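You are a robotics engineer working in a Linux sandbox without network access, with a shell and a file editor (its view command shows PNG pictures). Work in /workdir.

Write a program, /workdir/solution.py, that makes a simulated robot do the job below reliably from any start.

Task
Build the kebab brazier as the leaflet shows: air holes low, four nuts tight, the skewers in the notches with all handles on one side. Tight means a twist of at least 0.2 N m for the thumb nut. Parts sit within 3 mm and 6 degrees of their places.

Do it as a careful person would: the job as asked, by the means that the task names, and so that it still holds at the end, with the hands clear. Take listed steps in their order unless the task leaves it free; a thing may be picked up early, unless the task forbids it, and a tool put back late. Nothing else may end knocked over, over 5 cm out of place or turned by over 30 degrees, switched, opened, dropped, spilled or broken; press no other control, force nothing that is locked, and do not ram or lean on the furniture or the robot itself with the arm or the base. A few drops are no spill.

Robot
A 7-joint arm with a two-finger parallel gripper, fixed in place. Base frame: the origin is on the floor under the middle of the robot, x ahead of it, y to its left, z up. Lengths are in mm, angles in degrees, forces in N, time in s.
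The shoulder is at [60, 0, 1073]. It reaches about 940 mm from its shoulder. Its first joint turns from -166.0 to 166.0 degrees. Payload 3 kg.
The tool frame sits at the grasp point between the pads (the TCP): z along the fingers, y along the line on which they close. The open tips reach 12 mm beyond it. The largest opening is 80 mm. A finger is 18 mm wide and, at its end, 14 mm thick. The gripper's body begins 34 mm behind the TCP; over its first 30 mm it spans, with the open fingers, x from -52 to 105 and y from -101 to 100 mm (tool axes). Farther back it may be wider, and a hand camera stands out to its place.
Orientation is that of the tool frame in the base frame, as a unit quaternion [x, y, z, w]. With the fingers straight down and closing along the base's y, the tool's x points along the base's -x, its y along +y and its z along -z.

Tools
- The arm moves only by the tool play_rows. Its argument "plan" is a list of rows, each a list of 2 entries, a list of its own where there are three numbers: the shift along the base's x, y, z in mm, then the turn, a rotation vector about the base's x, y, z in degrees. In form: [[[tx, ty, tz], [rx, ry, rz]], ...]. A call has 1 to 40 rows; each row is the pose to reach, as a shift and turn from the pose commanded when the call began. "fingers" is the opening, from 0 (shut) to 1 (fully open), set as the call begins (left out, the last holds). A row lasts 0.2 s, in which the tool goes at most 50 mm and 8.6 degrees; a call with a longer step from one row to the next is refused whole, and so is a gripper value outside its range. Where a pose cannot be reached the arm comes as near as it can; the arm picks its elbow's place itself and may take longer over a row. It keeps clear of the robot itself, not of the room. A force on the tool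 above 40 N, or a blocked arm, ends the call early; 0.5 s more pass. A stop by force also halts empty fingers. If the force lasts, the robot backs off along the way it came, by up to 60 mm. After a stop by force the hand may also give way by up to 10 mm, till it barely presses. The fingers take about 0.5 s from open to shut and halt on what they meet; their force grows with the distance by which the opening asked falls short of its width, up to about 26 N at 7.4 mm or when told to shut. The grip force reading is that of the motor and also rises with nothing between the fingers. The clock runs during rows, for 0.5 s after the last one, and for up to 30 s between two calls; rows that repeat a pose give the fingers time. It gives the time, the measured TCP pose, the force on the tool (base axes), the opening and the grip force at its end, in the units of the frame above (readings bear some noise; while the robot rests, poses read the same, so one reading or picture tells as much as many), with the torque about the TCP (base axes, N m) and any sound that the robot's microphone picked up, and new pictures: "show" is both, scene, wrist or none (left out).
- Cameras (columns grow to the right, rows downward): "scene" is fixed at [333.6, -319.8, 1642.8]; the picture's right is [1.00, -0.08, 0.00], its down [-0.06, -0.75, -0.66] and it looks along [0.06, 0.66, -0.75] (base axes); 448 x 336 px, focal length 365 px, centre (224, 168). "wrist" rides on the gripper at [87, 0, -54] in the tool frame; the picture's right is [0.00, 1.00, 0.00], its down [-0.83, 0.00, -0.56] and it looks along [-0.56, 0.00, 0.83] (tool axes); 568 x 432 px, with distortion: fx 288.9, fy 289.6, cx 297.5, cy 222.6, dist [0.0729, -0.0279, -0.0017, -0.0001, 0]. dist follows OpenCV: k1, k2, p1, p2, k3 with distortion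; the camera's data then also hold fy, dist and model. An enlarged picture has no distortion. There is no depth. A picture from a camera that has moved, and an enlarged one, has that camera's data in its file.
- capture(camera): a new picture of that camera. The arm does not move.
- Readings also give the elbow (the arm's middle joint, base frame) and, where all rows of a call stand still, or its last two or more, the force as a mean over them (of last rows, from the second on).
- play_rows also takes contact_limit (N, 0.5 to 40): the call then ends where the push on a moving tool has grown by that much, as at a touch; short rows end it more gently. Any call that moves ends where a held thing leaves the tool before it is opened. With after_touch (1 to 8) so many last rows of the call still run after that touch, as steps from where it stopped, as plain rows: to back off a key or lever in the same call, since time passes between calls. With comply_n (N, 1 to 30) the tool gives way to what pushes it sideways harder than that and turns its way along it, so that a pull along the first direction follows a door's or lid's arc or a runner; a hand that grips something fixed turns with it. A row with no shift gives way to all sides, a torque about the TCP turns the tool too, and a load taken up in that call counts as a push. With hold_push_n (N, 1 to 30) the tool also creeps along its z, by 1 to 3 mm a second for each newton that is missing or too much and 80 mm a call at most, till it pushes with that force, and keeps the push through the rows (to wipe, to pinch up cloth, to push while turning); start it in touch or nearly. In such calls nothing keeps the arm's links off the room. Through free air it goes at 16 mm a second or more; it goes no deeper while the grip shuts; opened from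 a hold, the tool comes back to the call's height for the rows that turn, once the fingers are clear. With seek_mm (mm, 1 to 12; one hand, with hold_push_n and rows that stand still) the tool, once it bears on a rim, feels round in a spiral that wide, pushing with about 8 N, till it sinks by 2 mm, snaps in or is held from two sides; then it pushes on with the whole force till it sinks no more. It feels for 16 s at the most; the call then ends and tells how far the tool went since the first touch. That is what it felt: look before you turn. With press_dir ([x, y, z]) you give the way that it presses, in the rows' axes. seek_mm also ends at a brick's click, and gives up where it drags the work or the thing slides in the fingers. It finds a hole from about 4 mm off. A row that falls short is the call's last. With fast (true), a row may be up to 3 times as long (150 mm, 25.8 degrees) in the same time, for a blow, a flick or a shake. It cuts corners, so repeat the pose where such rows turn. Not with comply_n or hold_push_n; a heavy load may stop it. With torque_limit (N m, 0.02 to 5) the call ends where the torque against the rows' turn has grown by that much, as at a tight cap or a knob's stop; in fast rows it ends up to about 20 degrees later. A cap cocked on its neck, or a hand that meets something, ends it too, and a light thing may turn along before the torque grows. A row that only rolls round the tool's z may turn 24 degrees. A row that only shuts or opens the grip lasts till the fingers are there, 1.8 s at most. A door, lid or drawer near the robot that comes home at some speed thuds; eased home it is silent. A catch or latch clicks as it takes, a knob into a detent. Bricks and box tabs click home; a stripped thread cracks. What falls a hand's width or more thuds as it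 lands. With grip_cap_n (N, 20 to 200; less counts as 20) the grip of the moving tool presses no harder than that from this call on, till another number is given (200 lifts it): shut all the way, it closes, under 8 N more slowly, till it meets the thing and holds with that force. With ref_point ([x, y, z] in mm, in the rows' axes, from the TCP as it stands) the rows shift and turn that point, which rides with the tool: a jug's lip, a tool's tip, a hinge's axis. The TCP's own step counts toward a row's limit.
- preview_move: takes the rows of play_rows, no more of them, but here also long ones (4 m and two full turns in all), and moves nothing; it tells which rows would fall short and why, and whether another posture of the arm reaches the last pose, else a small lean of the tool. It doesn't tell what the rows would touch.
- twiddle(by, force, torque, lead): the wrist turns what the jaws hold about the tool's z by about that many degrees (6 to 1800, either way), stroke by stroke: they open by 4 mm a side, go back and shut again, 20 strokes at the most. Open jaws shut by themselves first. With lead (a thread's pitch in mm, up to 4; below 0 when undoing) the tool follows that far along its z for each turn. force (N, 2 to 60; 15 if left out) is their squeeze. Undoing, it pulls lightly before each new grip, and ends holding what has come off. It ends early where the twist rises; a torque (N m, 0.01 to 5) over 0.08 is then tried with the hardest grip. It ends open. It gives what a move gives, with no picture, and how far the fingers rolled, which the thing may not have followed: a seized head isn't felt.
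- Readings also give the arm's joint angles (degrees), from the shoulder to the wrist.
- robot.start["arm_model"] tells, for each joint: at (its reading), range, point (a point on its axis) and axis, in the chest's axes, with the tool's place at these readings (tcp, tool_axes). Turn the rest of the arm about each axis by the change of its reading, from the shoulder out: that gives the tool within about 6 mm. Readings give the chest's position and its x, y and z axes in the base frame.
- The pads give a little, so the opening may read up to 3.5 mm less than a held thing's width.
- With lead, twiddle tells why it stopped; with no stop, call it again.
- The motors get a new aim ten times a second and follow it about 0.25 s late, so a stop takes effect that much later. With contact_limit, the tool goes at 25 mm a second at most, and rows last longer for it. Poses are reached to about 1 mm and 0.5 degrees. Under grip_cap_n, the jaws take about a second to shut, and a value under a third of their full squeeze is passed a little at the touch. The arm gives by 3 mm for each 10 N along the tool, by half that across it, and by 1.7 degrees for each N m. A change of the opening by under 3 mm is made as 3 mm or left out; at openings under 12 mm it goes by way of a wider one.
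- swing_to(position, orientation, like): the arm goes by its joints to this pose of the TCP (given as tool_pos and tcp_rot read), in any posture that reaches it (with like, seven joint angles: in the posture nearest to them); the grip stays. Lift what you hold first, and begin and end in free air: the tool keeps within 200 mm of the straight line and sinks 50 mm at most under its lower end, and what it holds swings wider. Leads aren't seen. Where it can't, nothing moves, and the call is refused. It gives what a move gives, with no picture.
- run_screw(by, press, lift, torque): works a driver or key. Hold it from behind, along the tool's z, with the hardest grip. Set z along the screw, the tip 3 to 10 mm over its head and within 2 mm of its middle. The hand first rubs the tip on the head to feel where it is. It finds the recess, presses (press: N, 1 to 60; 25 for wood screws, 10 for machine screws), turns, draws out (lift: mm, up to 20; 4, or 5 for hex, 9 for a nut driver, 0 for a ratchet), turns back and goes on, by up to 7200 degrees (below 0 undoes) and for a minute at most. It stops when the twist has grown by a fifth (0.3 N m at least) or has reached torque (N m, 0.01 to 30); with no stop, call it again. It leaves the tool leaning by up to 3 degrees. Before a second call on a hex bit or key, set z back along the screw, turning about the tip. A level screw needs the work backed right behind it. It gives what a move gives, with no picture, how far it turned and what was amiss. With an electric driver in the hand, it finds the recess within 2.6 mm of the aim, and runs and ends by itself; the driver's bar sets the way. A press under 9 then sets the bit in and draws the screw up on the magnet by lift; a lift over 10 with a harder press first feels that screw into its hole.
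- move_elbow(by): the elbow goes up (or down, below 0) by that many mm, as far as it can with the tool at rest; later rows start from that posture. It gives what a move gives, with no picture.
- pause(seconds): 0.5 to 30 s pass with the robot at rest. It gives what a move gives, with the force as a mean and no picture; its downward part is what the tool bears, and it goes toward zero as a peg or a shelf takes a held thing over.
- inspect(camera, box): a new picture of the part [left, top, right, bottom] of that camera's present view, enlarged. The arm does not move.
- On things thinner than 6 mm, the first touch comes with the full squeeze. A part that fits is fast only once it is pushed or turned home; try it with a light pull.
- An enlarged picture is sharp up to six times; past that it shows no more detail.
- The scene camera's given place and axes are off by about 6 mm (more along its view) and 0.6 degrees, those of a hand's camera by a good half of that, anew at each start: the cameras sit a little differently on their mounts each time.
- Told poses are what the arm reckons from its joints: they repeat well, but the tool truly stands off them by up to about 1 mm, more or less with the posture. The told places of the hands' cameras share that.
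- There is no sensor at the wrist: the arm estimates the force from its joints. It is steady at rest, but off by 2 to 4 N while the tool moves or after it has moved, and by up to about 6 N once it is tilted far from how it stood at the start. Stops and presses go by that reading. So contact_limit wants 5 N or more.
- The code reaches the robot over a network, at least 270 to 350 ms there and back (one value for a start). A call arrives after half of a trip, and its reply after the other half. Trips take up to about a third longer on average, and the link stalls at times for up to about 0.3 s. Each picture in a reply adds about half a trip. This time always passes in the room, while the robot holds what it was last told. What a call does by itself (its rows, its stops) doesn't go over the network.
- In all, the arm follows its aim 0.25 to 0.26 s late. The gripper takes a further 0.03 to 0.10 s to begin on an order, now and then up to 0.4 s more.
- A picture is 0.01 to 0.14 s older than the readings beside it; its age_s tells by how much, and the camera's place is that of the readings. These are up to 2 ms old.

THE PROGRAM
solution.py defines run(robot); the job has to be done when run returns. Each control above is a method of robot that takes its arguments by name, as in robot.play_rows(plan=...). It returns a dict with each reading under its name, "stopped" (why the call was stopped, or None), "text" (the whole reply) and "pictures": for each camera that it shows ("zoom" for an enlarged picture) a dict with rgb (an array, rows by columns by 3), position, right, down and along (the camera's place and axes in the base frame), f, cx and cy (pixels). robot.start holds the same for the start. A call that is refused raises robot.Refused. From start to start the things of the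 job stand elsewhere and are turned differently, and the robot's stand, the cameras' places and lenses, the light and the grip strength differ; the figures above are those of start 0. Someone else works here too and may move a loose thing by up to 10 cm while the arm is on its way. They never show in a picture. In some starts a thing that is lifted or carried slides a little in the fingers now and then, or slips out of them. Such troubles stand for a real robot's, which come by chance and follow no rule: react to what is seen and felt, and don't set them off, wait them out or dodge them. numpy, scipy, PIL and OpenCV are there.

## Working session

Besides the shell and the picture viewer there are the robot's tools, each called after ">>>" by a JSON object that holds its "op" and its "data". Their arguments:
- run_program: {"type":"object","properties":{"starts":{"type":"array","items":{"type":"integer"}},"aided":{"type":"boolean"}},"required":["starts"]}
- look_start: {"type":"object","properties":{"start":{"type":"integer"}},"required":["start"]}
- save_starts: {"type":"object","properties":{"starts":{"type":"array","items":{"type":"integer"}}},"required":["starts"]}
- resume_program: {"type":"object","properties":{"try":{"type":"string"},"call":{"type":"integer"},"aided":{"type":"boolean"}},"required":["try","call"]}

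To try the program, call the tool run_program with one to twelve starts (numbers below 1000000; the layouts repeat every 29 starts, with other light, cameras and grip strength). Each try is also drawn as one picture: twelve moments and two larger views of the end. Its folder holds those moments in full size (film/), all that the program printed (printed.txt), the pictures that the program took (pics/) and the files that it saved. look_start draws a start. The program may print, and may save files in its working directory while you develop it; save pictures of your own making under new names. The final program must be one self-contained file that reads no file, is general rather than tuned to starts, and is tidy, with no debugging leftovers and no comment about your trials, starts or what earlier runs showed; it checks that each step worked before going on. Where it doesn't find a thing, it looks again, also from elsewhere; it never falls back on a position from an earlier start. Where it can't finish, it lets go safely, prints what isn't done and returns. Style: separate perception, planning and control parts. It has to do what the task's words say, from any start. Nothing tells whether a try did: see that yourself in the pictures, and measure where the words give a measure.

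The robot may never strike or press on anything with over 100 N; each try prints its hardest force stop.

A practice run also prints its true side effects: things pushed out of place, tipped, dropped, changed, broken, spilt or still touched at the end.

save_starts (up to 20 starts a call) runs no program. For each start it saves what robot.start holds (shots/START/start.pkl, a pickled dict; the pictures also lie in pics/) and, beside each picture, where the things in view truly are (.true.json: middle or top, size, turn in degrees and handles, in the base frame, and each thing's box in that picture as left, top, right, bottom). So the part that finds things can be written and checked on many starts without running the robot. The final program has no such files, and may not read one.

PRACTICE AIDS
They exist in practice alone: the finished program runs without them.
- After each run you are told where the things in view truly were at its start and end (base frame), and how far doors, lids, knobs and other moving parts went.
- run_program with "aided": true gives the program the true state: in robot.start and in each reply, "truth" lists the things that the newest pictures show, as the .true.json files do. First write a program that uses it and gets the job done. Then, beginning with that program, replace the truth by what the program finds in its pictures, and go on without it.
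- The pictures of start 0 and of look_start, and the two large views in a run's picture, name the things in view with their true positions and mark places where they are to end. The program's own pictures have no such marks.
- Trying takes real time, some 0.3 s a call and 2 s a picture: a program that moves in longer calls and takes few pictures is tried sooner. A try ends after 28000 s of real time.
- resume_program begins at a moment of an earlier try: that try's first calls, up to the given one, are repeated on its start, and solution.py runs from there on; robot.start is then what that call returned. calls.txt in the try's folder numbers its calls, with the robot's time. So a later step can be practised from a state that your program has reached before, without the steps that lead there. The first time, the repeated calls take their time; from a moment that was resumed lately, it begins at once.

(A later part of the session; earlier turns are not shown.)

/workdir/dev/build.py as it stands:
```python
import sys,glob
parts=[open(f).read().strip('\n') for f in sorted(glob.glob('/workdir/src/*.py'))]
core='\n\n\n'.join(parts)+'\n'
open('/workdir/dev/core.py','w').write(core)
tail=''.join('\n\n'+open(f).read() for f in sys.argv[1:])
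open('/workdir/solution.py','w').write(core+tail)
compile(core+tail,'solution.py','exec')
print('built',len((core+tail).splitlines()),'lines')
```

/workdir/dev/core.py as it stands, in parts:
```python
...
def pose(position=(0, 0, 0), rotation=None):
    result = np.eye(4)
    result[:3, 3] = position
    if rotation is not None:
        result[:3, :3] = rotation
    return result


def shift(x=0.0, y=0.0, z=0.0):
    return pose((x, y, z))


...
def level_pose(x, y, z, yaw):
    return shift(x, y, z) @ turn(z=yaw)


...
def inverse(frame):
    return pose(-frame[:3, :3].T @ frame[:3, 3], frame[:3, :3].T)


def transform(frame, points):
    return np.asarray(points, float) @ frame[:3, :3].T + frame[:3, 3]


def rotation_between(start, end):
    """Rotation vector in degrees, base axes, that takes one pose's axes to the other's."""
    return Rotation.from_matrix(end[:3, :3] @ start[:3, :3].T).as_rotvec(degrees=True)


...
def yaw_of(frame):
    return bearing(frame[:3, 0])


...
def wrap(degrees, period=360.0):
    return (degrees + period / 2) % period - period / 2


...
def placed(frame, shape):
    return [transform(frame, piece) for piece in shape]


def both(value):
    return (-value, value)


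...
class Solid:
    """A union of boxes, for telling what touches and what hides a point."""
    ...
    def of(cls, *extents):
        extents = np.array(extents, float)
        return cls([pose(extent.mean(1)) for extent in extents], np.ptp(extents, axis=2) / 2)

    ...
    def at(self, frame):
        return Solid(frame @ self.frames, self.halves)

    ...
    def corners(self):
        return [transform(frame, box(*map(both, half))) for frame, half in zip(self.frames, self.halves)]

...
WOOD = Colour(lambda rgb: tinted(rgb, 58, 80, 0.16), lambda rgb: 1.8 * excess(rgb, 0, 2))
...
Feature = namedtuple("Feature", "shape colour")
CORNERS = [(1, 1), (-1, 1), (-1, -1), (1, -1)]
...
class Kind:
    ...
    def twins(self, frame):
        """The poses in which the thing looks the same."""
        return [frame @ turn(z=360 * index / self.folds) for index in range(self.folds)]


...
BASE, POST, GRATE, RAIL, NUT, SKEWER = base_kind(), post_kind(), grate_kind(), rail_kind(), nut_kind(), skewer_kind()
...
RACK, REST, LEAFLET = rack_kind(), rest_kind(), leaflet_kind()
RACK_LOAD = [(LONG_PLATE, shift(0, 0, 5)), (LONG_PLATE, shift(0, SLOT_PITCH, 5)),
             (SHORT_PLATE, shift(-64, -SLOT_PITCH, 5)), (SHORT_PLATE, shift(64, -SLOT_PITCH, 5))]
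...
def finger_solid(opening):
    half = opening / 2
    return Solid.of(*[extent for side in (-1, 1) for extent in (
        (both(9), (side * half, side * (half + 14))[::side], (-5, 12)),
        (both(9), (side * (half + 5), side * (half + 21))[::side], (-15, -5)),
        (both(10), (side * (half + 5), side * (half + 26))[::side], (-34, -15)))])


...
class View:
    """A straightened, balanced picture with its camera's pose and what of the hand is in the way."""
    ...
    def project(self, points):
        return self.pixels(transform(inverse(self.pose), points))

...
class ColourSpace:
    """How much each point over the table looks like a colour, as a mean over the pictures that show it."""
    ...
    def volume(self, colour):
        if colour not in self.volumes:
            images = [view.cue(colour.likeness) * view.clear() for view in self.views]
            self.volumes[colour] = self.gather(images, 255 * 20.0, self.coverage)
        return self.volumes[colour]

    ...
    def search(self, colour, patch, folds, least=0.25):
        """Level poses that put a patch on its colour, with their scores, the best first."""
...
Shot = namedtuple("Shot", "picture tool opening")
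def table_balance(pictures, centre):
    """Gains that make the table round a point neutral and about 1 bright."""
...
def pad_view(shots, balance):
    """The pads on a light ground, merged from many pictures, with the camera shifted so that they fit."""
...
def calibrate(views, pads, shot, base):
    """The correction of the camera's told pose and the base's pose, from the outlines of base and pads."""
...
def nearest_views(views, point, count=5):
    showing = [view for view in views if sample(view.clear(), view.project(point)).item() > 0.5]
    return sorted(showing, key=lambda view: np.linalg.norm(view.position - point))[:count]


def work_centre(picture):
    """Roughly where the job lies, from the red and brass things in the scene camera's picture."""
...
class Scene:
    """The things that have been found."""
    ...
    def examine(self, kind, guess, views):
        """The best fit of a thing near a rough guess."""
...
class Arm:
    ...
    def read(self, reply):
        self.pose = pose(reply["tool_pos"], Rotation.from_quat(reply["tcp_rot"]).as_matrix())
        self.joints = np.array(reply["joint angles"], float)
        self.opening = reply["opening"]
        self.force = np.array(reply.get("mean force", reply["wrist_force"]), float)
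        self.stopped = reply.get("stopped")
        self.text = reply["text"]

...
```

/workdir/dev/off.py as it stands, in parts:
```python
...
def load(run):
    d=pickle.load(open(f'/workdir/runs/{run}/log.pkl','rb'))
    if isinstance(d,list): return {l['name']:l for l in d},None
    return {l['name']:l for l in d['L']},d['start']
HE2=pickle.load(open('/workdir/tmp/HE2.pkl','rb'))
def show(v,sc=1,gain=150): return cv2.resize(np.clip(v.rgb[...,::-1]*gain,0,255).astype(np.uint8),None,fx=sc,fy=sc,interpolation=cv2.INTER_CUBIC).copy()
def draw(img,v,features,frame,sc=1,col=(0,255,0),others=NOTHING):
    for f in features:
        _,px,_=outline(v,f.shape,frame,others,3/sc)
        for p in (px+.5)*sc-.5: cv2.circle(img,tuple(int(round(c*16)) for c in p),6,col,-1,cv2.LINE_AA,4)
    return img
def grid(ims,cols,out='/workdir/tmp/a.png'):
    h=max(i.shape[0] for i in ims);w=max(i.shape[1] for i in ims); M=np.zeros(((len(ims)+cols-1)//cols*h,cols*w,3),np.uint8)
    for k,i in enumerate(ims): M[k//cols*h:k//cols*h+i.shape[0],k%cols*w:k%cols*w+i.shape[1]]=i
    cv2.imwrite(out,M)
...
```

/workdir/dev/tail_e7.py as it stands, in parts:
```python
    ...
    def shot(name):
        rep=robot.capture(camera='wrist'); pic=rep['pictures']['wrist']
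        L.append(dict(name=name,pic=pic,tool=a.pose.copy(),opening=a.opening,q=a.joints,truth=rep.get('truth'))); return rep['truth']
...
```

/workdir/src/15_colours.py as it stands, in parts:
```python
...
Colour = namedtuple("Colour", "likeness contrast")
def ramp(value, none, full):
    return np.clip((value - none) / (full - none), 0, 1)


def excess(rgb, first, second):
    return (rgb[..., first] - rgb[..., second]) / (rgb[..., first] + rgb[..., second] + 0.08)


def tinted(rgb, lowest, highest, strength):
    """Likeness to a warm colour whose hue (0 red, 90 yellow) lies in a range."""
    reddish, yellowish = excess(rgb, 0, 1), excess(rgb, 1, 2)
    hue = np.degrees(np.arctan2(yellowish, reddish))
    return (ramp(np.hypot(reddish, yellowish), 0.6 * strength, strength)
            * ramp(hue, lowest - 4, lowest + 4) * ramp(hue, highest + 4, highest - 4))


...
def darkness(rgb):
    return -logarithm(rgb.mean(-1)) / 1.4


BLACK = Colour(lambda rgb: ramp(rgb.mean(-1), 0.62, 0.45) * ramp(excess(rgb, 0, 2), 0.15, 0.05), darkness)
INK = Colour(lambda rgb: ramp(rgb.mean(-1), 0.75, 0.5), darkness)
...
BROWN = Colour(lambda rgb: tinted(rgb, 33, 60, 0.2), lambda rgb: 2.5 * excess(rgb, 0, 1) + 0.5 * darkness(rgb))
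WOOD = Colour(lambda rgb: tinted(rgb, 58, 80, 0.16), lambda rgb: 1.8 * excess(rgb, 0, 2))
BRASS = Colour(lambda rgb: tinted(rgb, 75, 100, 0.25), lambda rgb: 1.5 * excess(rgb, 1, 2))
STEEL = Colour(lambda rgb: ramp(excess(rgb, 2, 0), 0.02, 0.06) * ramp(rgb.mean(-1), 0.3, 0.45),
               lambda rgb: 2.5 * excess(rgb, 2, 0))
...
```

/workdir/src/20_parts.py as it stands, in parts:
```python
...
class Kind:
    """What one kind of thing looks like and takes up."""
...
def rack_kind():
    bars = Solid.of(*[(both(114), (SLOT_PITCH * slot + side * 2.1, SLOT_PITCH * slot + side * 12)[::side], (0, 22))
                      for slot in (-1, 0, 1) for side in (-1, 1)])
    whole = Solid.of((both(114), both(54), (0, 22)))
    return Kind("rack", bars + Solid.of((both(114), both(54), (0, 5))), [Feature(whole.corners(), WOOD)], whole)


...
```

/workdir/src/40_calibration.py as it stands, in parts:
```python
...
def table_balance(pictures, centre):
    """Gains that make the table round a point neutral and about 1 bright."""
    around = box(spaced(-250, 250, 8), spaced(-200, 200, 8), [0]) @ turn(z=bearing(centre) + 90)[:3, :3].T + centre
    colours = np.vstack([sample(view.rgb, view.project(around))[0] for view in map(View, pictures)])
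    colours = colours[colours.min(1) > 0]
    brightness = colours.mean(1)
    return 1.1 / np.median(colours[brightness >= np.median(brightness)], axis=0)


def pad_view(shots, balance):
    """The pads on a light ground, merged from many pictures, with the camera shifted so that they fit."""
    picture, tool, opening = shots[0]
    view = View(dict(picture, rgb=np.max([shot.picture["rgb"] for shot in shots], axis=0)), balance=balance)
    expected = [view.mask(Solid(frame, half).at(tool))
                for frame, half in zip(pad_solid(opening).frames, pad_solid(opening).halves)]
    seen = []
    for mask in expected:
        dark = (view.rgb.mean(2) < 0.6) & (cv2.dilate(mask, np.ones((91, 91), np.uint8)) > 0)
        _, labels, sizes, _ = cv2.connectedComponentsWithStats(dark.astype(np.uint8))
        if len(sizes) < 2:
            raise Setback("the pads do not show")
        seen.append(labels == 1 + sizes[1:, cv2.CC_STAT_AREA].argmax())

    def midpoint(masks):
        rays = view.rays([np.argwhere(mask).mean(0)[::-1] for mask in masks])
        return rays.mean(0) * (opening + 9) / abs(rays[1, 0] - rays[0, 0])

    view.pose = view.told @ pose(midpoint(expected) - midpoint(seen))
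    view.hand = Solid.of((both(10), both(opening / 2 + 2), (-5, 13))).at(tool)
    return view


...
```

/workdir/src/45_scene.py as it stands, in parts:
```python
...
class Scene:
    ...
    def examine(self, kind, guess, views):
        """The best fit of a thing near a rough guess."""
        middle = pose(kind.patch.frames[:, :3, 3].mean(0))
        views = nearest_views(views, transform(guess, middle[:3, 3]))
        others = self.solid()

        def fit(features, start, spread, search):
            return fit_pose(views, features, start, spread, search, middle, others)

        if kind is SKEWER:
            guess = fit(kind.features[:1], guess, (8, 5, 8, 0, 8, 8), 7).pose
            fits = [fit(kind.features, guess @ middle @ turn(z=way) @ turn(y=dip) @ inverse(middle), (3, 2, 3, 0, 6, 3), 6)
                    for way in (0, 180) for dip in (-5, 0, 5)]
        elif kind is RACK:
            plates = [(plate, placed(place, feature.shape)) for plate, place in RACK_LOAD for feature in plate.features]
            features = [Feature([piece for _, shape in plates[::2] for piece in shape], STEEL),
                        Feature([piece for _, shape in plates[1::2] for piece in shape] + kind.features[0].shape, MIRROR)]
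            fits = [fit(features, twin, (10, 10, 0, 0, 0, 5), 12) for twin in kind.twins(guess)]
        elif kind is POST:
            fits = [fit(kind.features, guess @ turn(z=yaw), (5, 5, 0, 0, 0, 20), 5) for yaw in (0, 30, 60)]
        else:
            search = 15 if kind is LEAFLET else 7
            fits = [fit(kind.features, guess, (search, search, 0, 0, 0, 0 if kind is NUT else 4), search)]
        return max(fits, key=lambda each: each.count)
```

View /workdir/tmp/a.png

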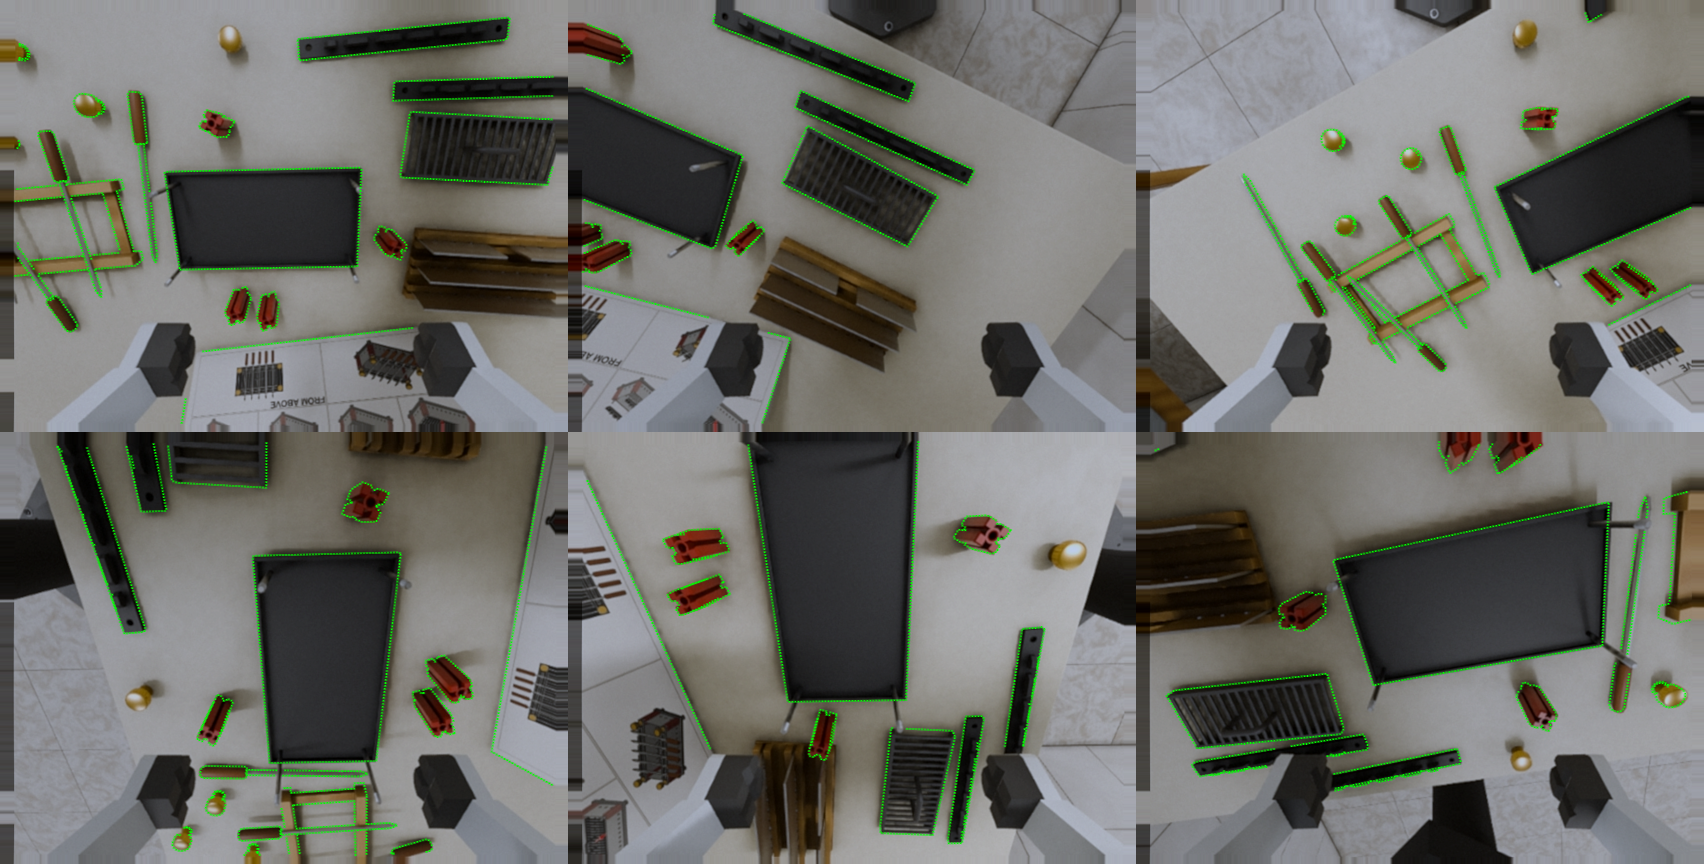

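```bash
cd /workdir && cat >> dev/off.py <<'E'
def survey(s):
    import os
    D,st=load(f'008_start{s}')
    names=[n for n in D if n[:2]=='sv' and 'z' not in n or n[:3]=='cal']
    shots=[Shot(D[n]['pic'],D[n]['tool'],D[n]['opening']) for n in names]
    c=work_centre(st['pictures']['scene']); c[2]=750
    bal=table_balance([x.picture for x in shots[:5]],c)
    pads=pad_view(shots,bal); first=inverse(pads.told)@pads.pose
    vs=[View(x.picture,first,bal,finger_solid(x.opening).at(x.tool)) for x in shots]
    b=level_pose(*HE2[s][2][:2],740,HE2[s][2][3])
    corr,B=calibrate(vs,pads,shots[0],b)
    return vs,corr,bal,B,st
def crop(im,v,p,r,sc=1):
    u=((v.project(p)+.5)*sc).astype(int); r=int(r*sc); im=cv2.copyMakeBorder(im,r,r,r,r,0); u=np.clip(u,0,np.array(im.shape[1::-1])-2*r); return im[u[1]:u[1]+2*r,u[0]:u[0]+2*r]
E
cat > tmp/d3.py <<'E'
import sys; sys.path.insert(0,'/workdir/dev')
from off import *
vs,corr,bal,B,st=survey(10)
T=[t for t in st['truth'] if 'plate' in t['name']]; print([(t['centre'],t['yaw']) for t in T])
sc=Scene(B); sp=ColourSpace(vs,B[:3,3],750)
g=sp.search(WOOD,RACK.patch,2)[0][1]; print(g[:3,3],yaw_of(g))
f=sc.examine(RACK,g,vs); print(f.pose[:3,3],yaw_of(f.pose),f.support)
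ims=[]
for v in nearest_views(vs,g[:3,3])[:4]:
    im=show(v,2,220); draw(im,v,RACK.features,f.pose,2)
    for k,p in RACK_LOAD: draw(im,v,k.features[:1],f.pose@p,2,(255,0,255))
    ims.append(crop(im,v,g[:3,3],110,2))
p=np.array([424,241,760.])
for v in nearest_views(vs,p)[:4]:
    im=show(v,8); draw(im,v,NUT.features,level_pose(424.17,241.23,739.8,0),8); ims.append(crop(im,v,p,27,8))
grid(ims,4)
E
python3 tmp/d3.py
```

```text
[([386.0, 709.0, 775.0], -50.0), ([313.0, 731.0, 775.0], -50.0), ([418.0, 736.0, 775.0], -50.0), ([395.0, 633.0, 775.0], -50.0)]
[376.32 698.85 739.81] 130.7359692775988
[374.41 694.24 739.81] 133.10688753906243 0.1305398871877518
```

View /workdir/tmp/a.png

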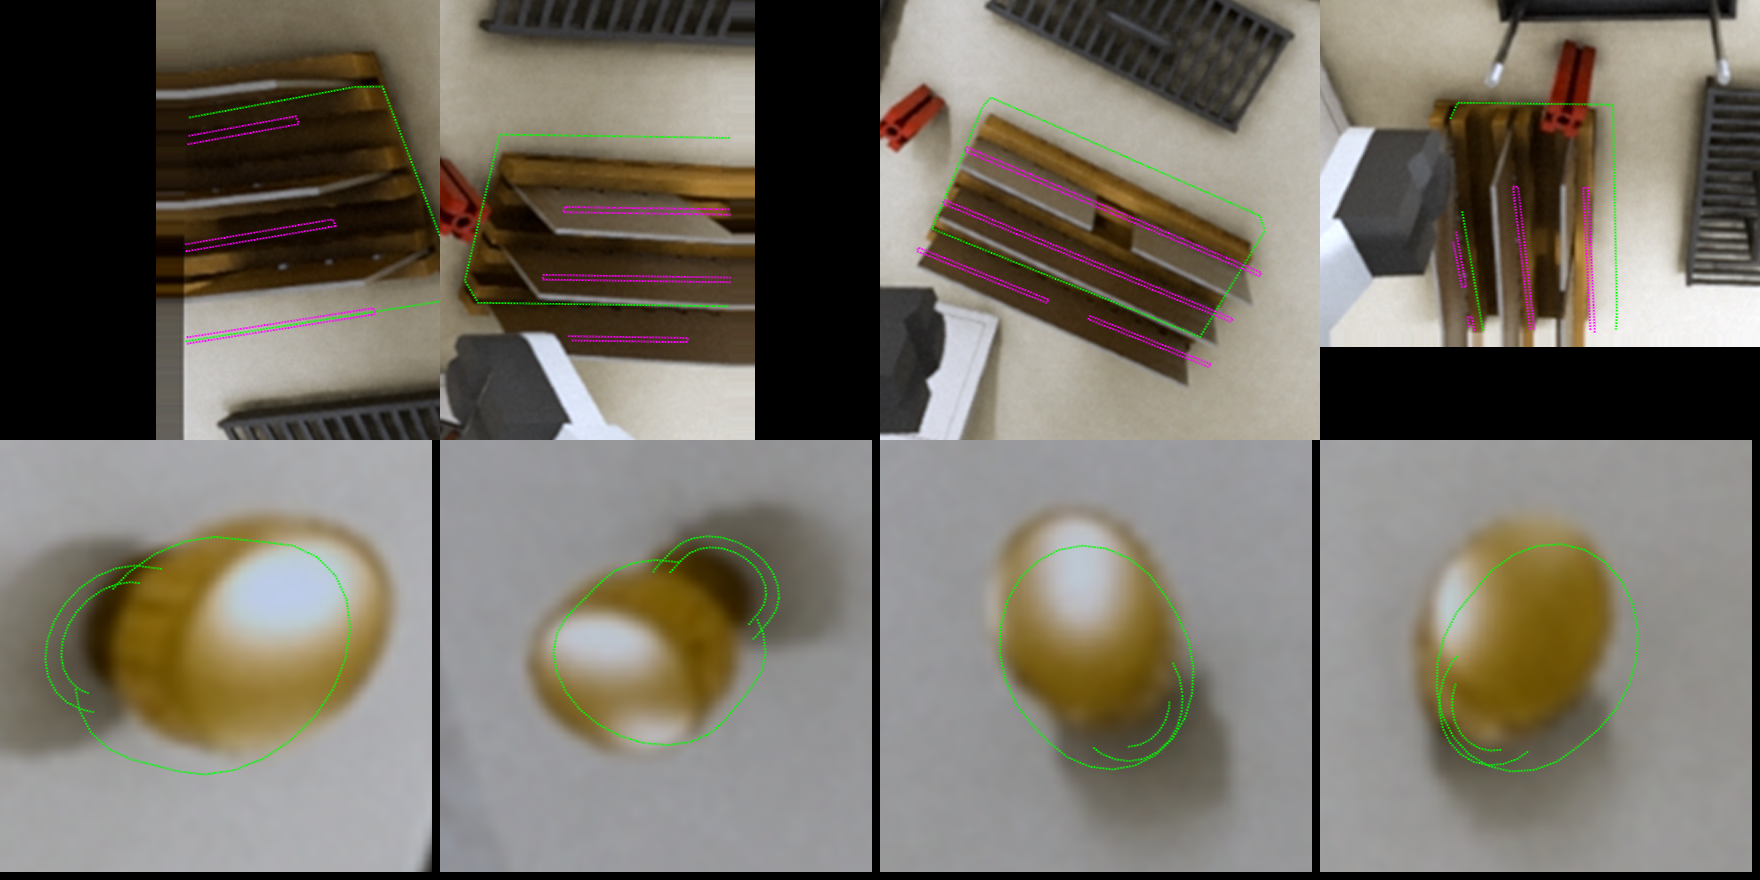

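```bash
cd /workdir && python3 - <<'E'
s=open('src/15_colours.py').read()
s=s.replace('''BLACK = Colour(''','''def glinting(measure):
    """A measure with the pale highlights in it filled in."""
    disc = cv2.getStructuringElement(cv2.MORPH_ELLIPSE, (15, 15))

    def filled(rgb):
        plain = measure(rgb).astype(np.float32)
        return plain + ramp(rgb.mean(-1), 0.9, 1.1) * (cv2.morphologyEx(plain, cv2.MORPH_CLOSE, disc) - plain)

    return filled


BLACK = Colour(''',1)
s=s.replace('''WOOD = Colour(lambda rgb: tinted(rgb, 58, 80, 0.16), lambda rgb: 1.8 * excess(rgb, 0, 2))
BRASS = Colour(lambda rgb: tinted(rgb, 75, 100, 0.25), lambda rgb: 1.5 * excess(rgb, 1, 2))''',
'''WOOD = Colour(lambda rgb: tinted(rgb, 45, 85, 0.13), lambda rgb: 1.8 * excess(rgb, 0, 2) + 0.3 * darkness(rgb))
BRASS = Colour(glinting(lambda rgb: tinted(rgb, 72, 100, 0.2)),
               glinting(lambda rgb: 0.7 * np.tanh(4 * excess(rgb, 1, 2))))''')
open('src/15_colours.py','w').write(s)
s=open('src/45_scene.py').read()
a=s.index("        elif kind is RACK:\n            plates"); b=s.index("        elif kind is POST:")
s=s[:a]+'''        elif kind is RACK:
            edges, faces = ([piece for plate, place in RACK_LOAD for piece in placed(place, plate.features[index].shape)]
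                            for index in (0, 1))
            features = [Feature(edges, STEEL), Feature(faces + kind.features[0].shape, WOOD)]
            fits = [fit(features, twin @ shift(y=aside), (10, 10, 0, 0, 0, 5), 8)
                    for twin in kind.twins(guess) for aside in (-10, 0, 10)]
        elif kind is NUT:
            fits = [fit(kind.features, guess @ shift(3 * x, 3 * y), (5, 5, 0, 0, 0, 0), 4) for x, y in CORNERS]
'''+s[b:]
s=s.replace("0 if kind is NUT else 4","4")
open('src/45_scene.py','w').write(s)
E
python3 dev/build.py && python3 tmp/d2.py 10 | grep -v '^post\|^rail' | head -30;  python3 tmp/d2.py 0 1 2 5 7 14 15
```

```text
built 996 lines
10 c [  84.99 -111.88] b [-0.35  0.69  0.65] B [ 0.19  0.07 -0.21] -0.01 corr [ 0.41 -0.64 -0.06] [-0.1  -0.05 -0.01] first [-0.24  0.19 -0.64]
grate 0.68 [287.3  559.09 739.79] 0.61 281
rack 0.4 [387.82 707.56 739.79] 0.67 763
skewer rest 0.54 [779.76 208.33 739.79] 0.62 386
nut 0.76 [720.34  94.37 739.79] 0.84 42
nut 0.63 [601.4  153.71 739.79] 0.63 85
nut 0.53 [612.34  51.16 739.79] 0.74 50
nut 0.53 [422.68 236.35 739.79] 0.77 112
leaflet 0.72 [659.36 620.26 739.79] 0.95 240
skewer 0.9 [793.2   11.25 741.22] 0.74 121
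skewer 0.87 [841.56 138.17 764.45] 0.84 125
skewer 0.8 [641.41 261.58 744.83] 0.74 349
skewer 0.75 [742.1  224.92 763.83] 0.88 283
skewer 0.7 [850.6  215.66 765.84] 0.84 196
  missing [] t 1 0 5
   {'grate': '2.4/-0.1', 'rail': '2.3/-0.1 2.0/0.4', 'long plate': '2.3/0.3 2.3/0.3', 'short plate': '2.3/0.3 2.6/0.3', 'post': '2.0/0.9 1.4/-0.2 1.7/0.9 2.5/0.1', 'skewer': '5.2/0.2 1.5/0.2 2.9/0.0 2.1/0.3 1.4/0.2'}
0 c [-74.79 -86.38] b [-1.23  0.85  0.45] B [-0.17  0.17  0.1 ] -0.01 corr [-0.3   1.17  0.36] [0.19 0.03 0.05] first [-0.19  0.09 -0.45]
  missing [] t 1 0 4
   {'grate': '3.3/0.1', 'rail': '0.8/-0.4 0.6/-0.5', 'long plate': '1.0/0.5 1.1/0.5', 'short plate': '124.6/0.5 124.2/0.5', 'post': '1.6/0.4 1.2/1.0 1.1/-0.5 1.6/-4.1', 'skewer': '1.5/0.6 1.7/0.6 1.9/0.5 2.1/-0.1 2.1/0.1'}
1 c [-53.28   7.94] b [-0.65 -0.79  2.15] B [-0.17  0.09  0.56] 0.03 corr [-0.25 -1.24 -0.24] [-0.18  0.05 -0.04] first [-0.1   0.21 -0.9 ]
  missing [] t 1 0 7
   {'grate': '1.5/-0.2', 'rail': '0.9/0.4 1.4/0.2', 'long plate': '0.8/0.7 0.8/0.7', 'short plate': '1.2/0.7 1.3/0.7', 'post': '1.0/-0.1 1.1/0.1 1.5/1.2 2.5/0.8', 'skewer': '5.1/-0.0 3.7/0.4 2.4/0.3 3.0/0.2 3.4/-0.4'}
2 c [-89.75 -79.35] b [-1.11  1.67  0.93] B [-0.15  0.49 -0.9 ] -0.02 corr [-0.5   0.7  -0.54] [0.09 0.08 0.01] first [-0.41 -0.26 -0.46]
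  missing ['rack'] t 1 0 7
   {'grate': '1.7/2.7', 'rail': '2.1/0.4 2.7/0.1', 'post': '1.4/0.4 1.6/0.3 1.2/0.0 2.1/-7.6', 'skewer': '3.8/0.4 11.1/0.5 3.6/0.2 3.8/0.3 4.4/0.9'}
5 c [-124.51 -178.07] b [-2.97  1.42  1.97] B [-0.03  0.01  0.1 ] 0.03 corr [ 0.91  0.29 -0.48] [ 0.05 -0.12 -0.08] first [-0.6   0.26 -0.44]
  missing [] t 1 0 6
   {'grate': '1.7/-0.5', 'rail': '1.2/0.4 2.0/-0.4', 'long plate': '17.5/0.3 44.9/0.3', 'short plate': '87.0/0.3 86.3/0.3', 'post': '1.7/-0.1 0.3/-1.8 0.9/-2.8 2.5/-1.1', 'skewer': '9.1/-0.6 0.6/0.0 3.1/0.1 2.6/-0.4 2.7/-0.3'}
7 c [ -70.14 -196.78] b [-0.6   1.25  0.32] B [ 0.01  0.08 -0.07] -0.0 corr [ 0.52 -0.07  0.39] [ 0.   -0.06 -0.03] first [-0.66  0.01 -0.47]
  missing [] t 1 0 6
   {'grate': '0.7/0.1', 'rail': '1.1/-0.2 0.8/-0.4', 'long plate': '1.4/0.6 1.3/0.6', 'short plate': '1.6/0.6 1.9/0.6', 'post': '0.6/-2.8 1.3/-0.2 0.8/0.1 0.9/0.2', 'skewer': '8.0/-2.0 0.5/-0.3 1.1/0.6 1.6/0.6 0.9/0.3'}Traceback (most recent call last):
  File "/workdir/tmp/d2.py", line 11, in <module>
    pads=pad_view(shots[:5],bal); first=inverse(pads.told)@pads.pose
  File "/workdir/dev/core.py", line 717, in pad_view
    raise Setback("the pads do not show")
core.Setback: the pads do not show
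```

```bash
cd /workdir && cat > tmp/d4.py <<'E'
import sys; sys.path.insert(0,'/workdir/dev')
from off import *
for s in (0,1,14):
    D,st=load(f'008_start{s}'); he,mount,b0=HE2[s]
    names=[n for n in D if n[:2]=='sv' and 'z' not in n or n[:3]=='cal']
    R=[]
    for n in names:
        M=inverse(D[n]['tool'])@View(D[n]['pic']).told; R.append(np.r_[M[:3,3],rotation_between(mount,M)])
    T=pose(st['tool_pos'],Rotation.from_quat(st['tcp_rot']).as_matrix()); M=inverse(T)@View(st['pictures']['wrist']).told
    print(s,mount[:3,3],'start',M[:3,3],rotation_between(mount,M)); print(np.array(R).T)
    print(work_centre(st['pictures']['scene']),b0)
print(D['sv0']['pic']['position'],D['sv0']['pic']['right'])
E
python3 tmp/d4.py; grep -n "pause\|swing" runs/008_start0/calls.txt | head -5
```

```text
0 [ 87.16   0.23 -54.38] start [ 87.6   -0.12 -54.4 ] [-0.07 -0.02  0.08]
[[ 87.57  87.29  86.68  87.7   87.73  87.62  87.67  86.16  86.09]
 [  0.58   0.78   0.86   0.25  -0.36  -0.59   0.51   0.65  -0.58]
 [-54.43 -54.46 -54.32 -54.31 -54.33 -53.78 -54.56 -54.6  -54.54]
 [  0.01   0.05   0.06  -0.04  -0.06  -0.08   0.07  -0.    -0.01]
 [  0.05   0.03   0.02  -0.04  -0.08  -0.09   0.02   0.03   0.  ]
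 [ -0.01  -0.01   0.04   0.     0.04   0.02   0.01   0.04  -0.04]]
[305.07 365.38 770.  ] [379.86 451.75 763.51 135.12]
1 [ 86.56  -0.01 -54.41] start [ 85.79   0.76 -54.27] [-0.12 -0.01  0.03]
[[ 85.82  86.26  86.41  86.34  86.2   86.69  86.18  87.05  87.61]
 [  0.28  -0.39  -0.6    0.3    0.48   0.93  -0.23  -0.89  -0.07]
 [-54.54 -54.61 -54.49 -54.5  -54.62 -54.57 -54.39 -53.97 -54.29]
 [  0.1    0.09   0.01  -0.05   0.02  -0.06  -0.11   0.02  -0.  ]
 [ -0.11  -0.01  -0.08   0.01  -0.01   0.05  -0.01   0.02   0.05]
 [  0.04   0.02   0.    -0.    -0.07  -0.01  -0.03  -0.    -0.02]]
[504.64 425.23 770.  ] [557.92 417.29 762.92 135.01]
14 [ 86.58   0.21 -54.43] start [ 86.2    0.44 -54.6 ] [ 0.06  0.02 -0.07]
[[ 86.3   85.94  85.94  86.45  86.62  87.45  86.06  86.26  87.6 ]
 [  0.63   0.34   0.06   0.52   0.65   0.53   0.67  -0.66  -0.55]
 [-54.32 -54.4  -54.42 -54.67 -54.27 -54.18 -54.4  -54.78 -54.22]
 [  0.06   0.08  -0.02   0.14   0.02   0.     0.08  -0.16  -0.21]
 [ -0.    -0.01   0.06   0.08  -0.02  -0.08   0.09   0.02  -0.09]
 [  0.06  -0.    -0.05  -0.07  -0.04   0.01   0.04  -0.07   0.03]]
[613.86 -11.59 770.  ] [738.52 -49.68 762.1   89.98]
[ 593.1   18.8 1150.1] [-0.03  1.   -0.  ]
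1:1 2.9 s swing_to
2:2 4.3 s pause
4:4 7.3 s swing_to
5:5 8.7 s pause
8:8 12.3 s swing_to
```

```bash
cd /workdir && python3 - <<'E'
s=open('src/40_calibration.py').read()
s=s.replace('''    view = View(dict(picture, rgb=np.max([shot.picture["rgb"] for shot in shots], axis=0)), balance=balance)
''','''    merged = np.percentile([shot.picture["rgb"] for shot in shots], 85, axis=0).astype(np.float32)
    view = View(dict(picture, rgb=merged), balance=balance)
    brightness = view.rgb.mean(2)
''')
s=s.replace('''        dark = (view.rgb.mean(2) < 0.6) & (cv2.dilate(mask, np.ones((91, 91), np.uint8)) > 0)
''','''        window = cv2.dilate(mask, np.ones((91, 91), np.uint8)) > 0
        dark = window & (brightness < np.percentile(brightness[window], (8, 40)).mean())
''')
open('src/40_calibration.py','w').write(s)
s=open('dev/off.py').read()
s=s.replace("shots=[Shot(D[n]['pic'],D[n]['tool'],D[n]['opening']) for n in names]","shots=[mkshot(D[n]) for n in names]")
s=s.replace("def survey(s):","def mkshot(l): return Shot(dict(l['pic'],position=transform(l['tool'],(87,0,-54.4))),l['tool'],l['opening'])\ndef survey(s):")
open('dev/off.py','w').write(s)
s=open('tmp/d2.py').read()
s=s.replace("shots=[Shot(D[n]['pic'],D[n]['tool'],D[n]['opening']) for n in names]","shots=[mkshot(D[n]) for n in names]")
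open('tmp/d2.py','w').write(s)
E
python3 dev/build.py; cat > tmp/d3.py <<'E'
import sys; sys.path.insert(0,'/workdir/dev')
from off import *
ims=[]
for s in (0,2,5):
    vs,corr,bal,B,st=survey(s)
    T=[t for t in st['truth'] if 'plate' in t['name']]; C=np.mean([t['centre'] for t in T if t['name'][0]=='s'],0)/2+max([t['centre'] for t in T if t['name'][0]=='l'],key=np.linalg.norm)/np.array(2.)
    TR=level_pose(C[0],C[1],740,T[0]['yaw'])
    sc=Scene(B); sp=ColourSpace(vs,B[:3,3],750)
    g=sp.search(WOOD,RACK.patch,2)[0][1]; print(s,'guess',transform(inverse(TR),g[:3,3]),wrap(yaw_of(g)-yaw_of(TR),180))
    f=sc.examine(RACK,g,vs); print(transform(inverse(TR),f.pose[:3,3]),wrap(yaw_of(f.pose)-yaw_of(TR)),f.support)
    for v in nearest_views(vs,g[:3,3])[:4]:
        im=show(v,2,220); draw(im,v,RACK.features,TR,2)
        for k,p in RACK_LOAD: draw(im,v,k.features[:1],f.pose@p,2,(255,0,255))
        ims.append(crop(im,v,g[:3,3],110,2))
grid(ims,4)
E
python3 tmp/d3.py
```

```text
built 999 lines
0 guess [-3.2  29.88  0.49] -0.9842408444748685
[-0.04 41.85  0.49] -179.4532105478387 0.4707112970711297
2 guess [-0.38 25.74 -1.23] 2.3370198879671307
[-1.07 42.16 -1.23] 179.1936360895262 0.44203502919099247
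5 guess [-67.88   0.57   0.1 ] -77.99474694815828
[-56.2    6.66   0.1 ] 101.61470492264448 0.06141248720573183
```

View /workdir/tmp/a.png

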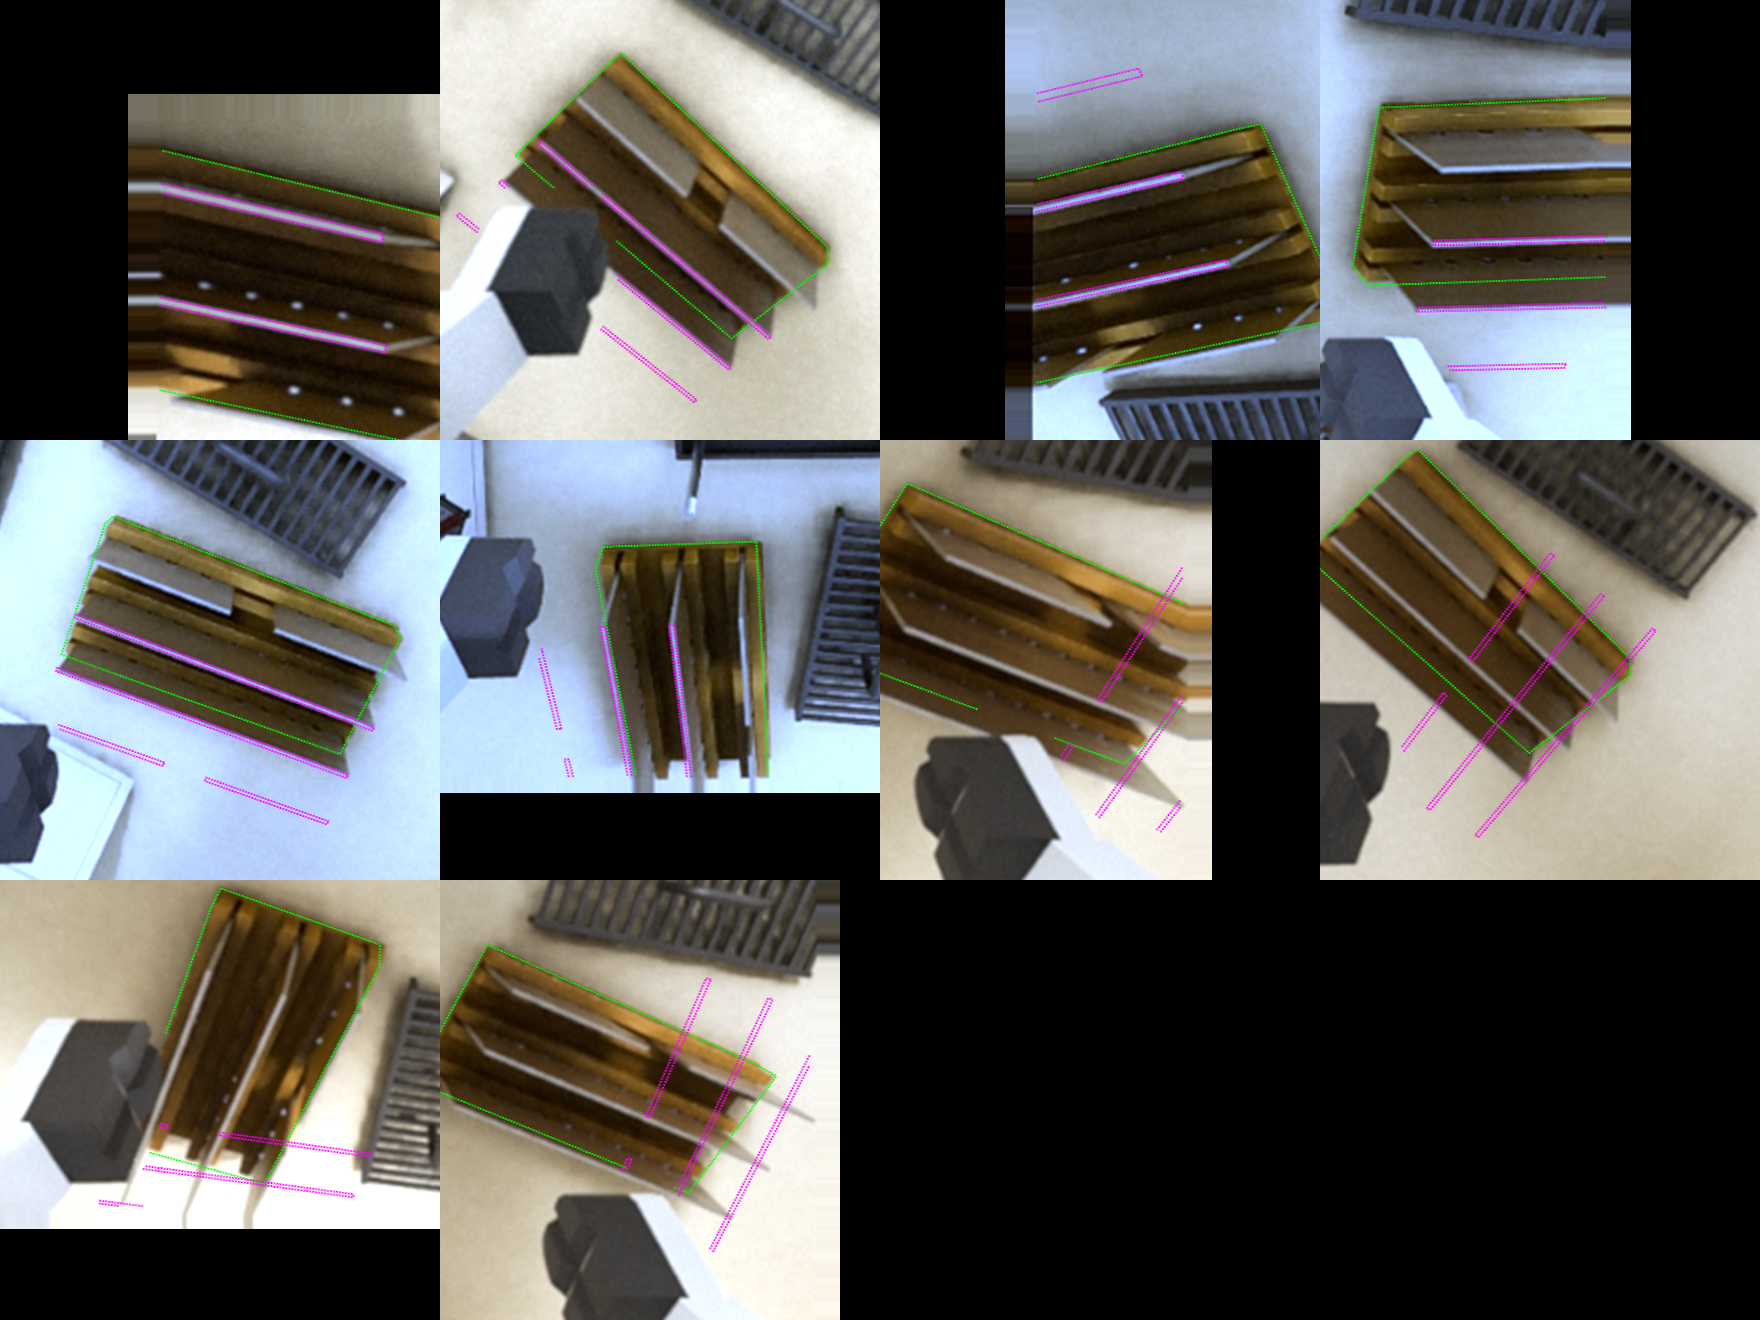

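```bash
cd /workdir && python3 - <<'E'
s=open('src/40_calibration.py').read()
s=s.replace("view.project(around))[0] for view","view.project(around)) for view")
open('src/40_calibration.py','w').write(s)
s=open('src/20_parts.py').read()
s=s.replace('''    return Kind("rack", bars + Solid.of((both(114), both(54), (0, 5))), [Feature(whole.corners(), WOOD)], whole)''',
'''    loaded = whole + Solid.of((both(108), both(43), (22, 60)))
    return Kind("rack", bars + Solid.of((both(114), both(54), (0, 5))), [Feature(whole.corners(), WOOD)], loaded)''')
open('src/20_parts.py','w').write(s)
s=open('src/45_scene.py').read()
s=s.replace("for aside in (-10, 0, 10)]","for aside in (-24, -12, 0, 12, 24)]")
open('src/45_scene.py','w').write(s)
E
python3 dev/build.py; python3 tmp/d2.py 0 1 2 5 7 10 14 15
```

```text
built 1000 lines
0 c [-74.79 -86.38] b [-1.22  1.03  0.77] B [0.73 0.43 0.5 ] -0.03 corr [0.35 0.51 0.08] [ 0.06 -0.03  0.03] first [-0.26  0.33 -0.35]
  missing [] t 1 0 5
   {'grate': '2.8/0.2', 'rail': '1.2/-0.3 0.6/-0.4', 'long plate': '2.8/0.6 42.1/0.6', 'short plate': '83.9/0.6 83.1/0.6', 'post': '1.0/-0.3 1.1/0.3 0.9/-0.3 1.6/-4.2', 'skewer': '2.1/0.6 2.3/0.6 2.1/0.5 1.9/-0.1 2.9/0.2'}
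1 c [-53.28   7.94] b [-0.52 -0.45  1.57] B [-0.79 -0.42  0.55] 0.03 corr [0.07 0.08 0.1 ] [-0.01  0.01 -0.05] first [-0.03  0.04 -0.59]
  missing [] t 1 0 6
   {'grate': '0.8/-0.3', 'rail': '0.7/0.1 0.7/0.3', 'long plate': '1.3/0.7 0.8/0.7', 'short plate': '1.4/0.7 1.2/0.7', 'post': '0.6/-0.2 0.6/0.1 0.9/0.9 1.7/0.5', 'skewer': '4.8/-0.0 3.7/0.6 1.7/0.3 2.2/0.2 2.6/-0.4'}
2 c [-89.75 -79.35] b [-1.08  1.68  1.36] B [ 0.65  0.59 -0.67] -0.04 corr [ 0.05 -0.37 -0.73] [-0.09  0.01  0.01] first [-0.61  0.01 -0.59]
  missing [] t 1 0 6
   {'grate': '2.4/-0.1', 'rail': '1.5/0.4 1.9/0.1', 'long plate': '25.9/-0.8 50.2/-0.8', 'short plate': '87.3/-0.8 88.0/-0.8', 'post': '0.9/0.1 0.9/-0.1 0.7/-0.2 1.8/-6.8', 'skewer': '10.6/0.6 3.8/0.4 3.5/0.2 3.9/0.8 3.4/0.2'}
5 c [-124.51 -178.07] b [-2.86  1.44  1.12] B [-0.85  0.56 -0.05] 0.07 corr [-0.52  0.62 -0.09] [ 0.05  0.08 -0.05] first [-0.23  0.27 -0.53]
  missing ['leaflet'] t 1 0 6
   {'grate': '2.5/-0.5', 'rail': '1.3/0.4 1.7/-0.3', 'long plate': '42.8/0.1 42.2/0.1', 'short plate': '42.7/0.1 42.4/0.1', 'post': '1.4/-0.3 1.3/-1.8 0.8/-2.6 1.3/-0.9', 'skewer': '9.4/-0.6 0.8/0.1 1.4/-0.4 2.6/-0.3 2.7/-0.2'}
7 c [ -70.14 -196.78] b [-0.67  1.24  0.5 ] B [-0.91  0.5   0.12] 0.05 corr [-0.89  0.74 -0.02] [ 0.07  0.12 -0.03] first [-0.35 -0.07 -0.35]
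  missing [] t 1 0 6
   {'grate': '0.8/0.2', 'rail': '0.5/-0.2 0.4/-0.3', 'long plate': '0.6/0.6 0.2/0.6', 'short plate': '1.1/0.6 1.1/0.6', 'post': '0.9/-2.3 0.7/-0.0 0.3/0.1 0.2/-0.9', 'skewer': '8.4/-2.0 1.1/-0.3 1.1/0.6 1.5/0.6 1.7/0.4'}
10 c [  84.99 -111.88] b [-0.45  0.68  0.23] B [-0.65 -0.04 -0.39] -0.03 corr [0.02 0.22 0.29] [0.01 0.   0.02] first [-0.22  0.02 -0.51]
  missing [] t 1 0 6
   {'grate': '1.9/-0.1', 'rail': '1.4/-0.1 1.2/0.4', 'long plate': '1.4/-0.1 1.5/-0.1', 'short plate': '1.2/-0.1 1.3/-0.1', 'post': '1.2/0.7 0.7/-0.3 0.8/0.7 1.6/0.2', 'skewer': '5.2/0.1 0.4/0.1 2.6/0.0 1.4/0.2 1.4/0.2'}
14 c [-124.67   38.09] b [ 0.29 -0.46  0.76] B [-0.47 -0.52 -0.59] -0.02 corr [0.46 0.06 0.17] [-0.03 -0.03 -0.  ] first [ 0.11  0.06 -0.25]
  missing ['rack'] t 1 0 7
   {'grate': '1.3/0.3', 'rail': '1.2/0.1 0.8/-0.1', 'post': '1.1/0.5 0.8/0.1 1.5/-0.5 0.6/1.1', 'skewer': '2.8/2.2 1.5/0.1 0.3/-0.4 1.5/0.3 1.2/0.2'}
15 c [-34.7  -73.51] b [1.04 0.3  0.72] B [-0.68 -0.02 -1.02] 0.05 corr [-0.34  0.19  0.22] [-0.01  0.06 -0.03] first [ 0.44 -0.43 -0.43]
  missing ['rack'] t 1 0 9
   {'grate': '1.8/-0.5', 'rail': '1.2/-0.4 1.2/-0.0', 'post': '1.1/-0.9 1.0/0.3 1.4/-0.3 1.2/-1.6', 'skewer': '3.4/-0.5 2.0/0.5 1.6/0.5 2.2/0.5 2.4/0.5'}
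```

```bash
cd /workdir && cat > tmp/d3.py <<'E'
import sys; sys.path.insert(0,'/workdir/dev')
from off import *
ims=[]
ridge=Colour(lambda rgb: ramp(cv2.morphologyEx(excess(rgb,2,0)-darkness(rgb)*.3,cv2.MORPH_TOPHAT,np.ones((9,9))),.03,.15),None)
for s in (0,2,5,14,15):
    vs,corr,bal,B,st=survey(s)
    T=[t for t in st['truth'] if 'plate' in t['name']]; C=np.mean([t['centre'] for t in T if t['name'][0]=='s'],0)/2+max([t['centre'] for t in T if t['name'][0]=='l'],key=np.linalg.norm)/np.array(2.)
    TR=level_pose(C[0],C[1],740,T[0]['yaw'])
    sp=ColourSpace(vs,TR[:3,3],200)
    for col,z in((WOOD,3),(WOOD,5),(WOOD,14),(ridge,16),(STEEL,16)):
        im=cv2.cvtColor(cv2.resize(sp.volume(col)[z],None,fx=2,fy=2),cv2.COLOR_GRAY2BGR)
        p=(transform(TR,[(114*a,54*b,0) for a,b in CORNERS])-sp.origin)[:,:2]/1.25+.5
        cv2.polylines(im,[p.astype(np.int32)],True,(0,255,0)); ims.append(im)
grid(ims,5)
E
python3 tmp/d3.py
```

```text
(no output)
```

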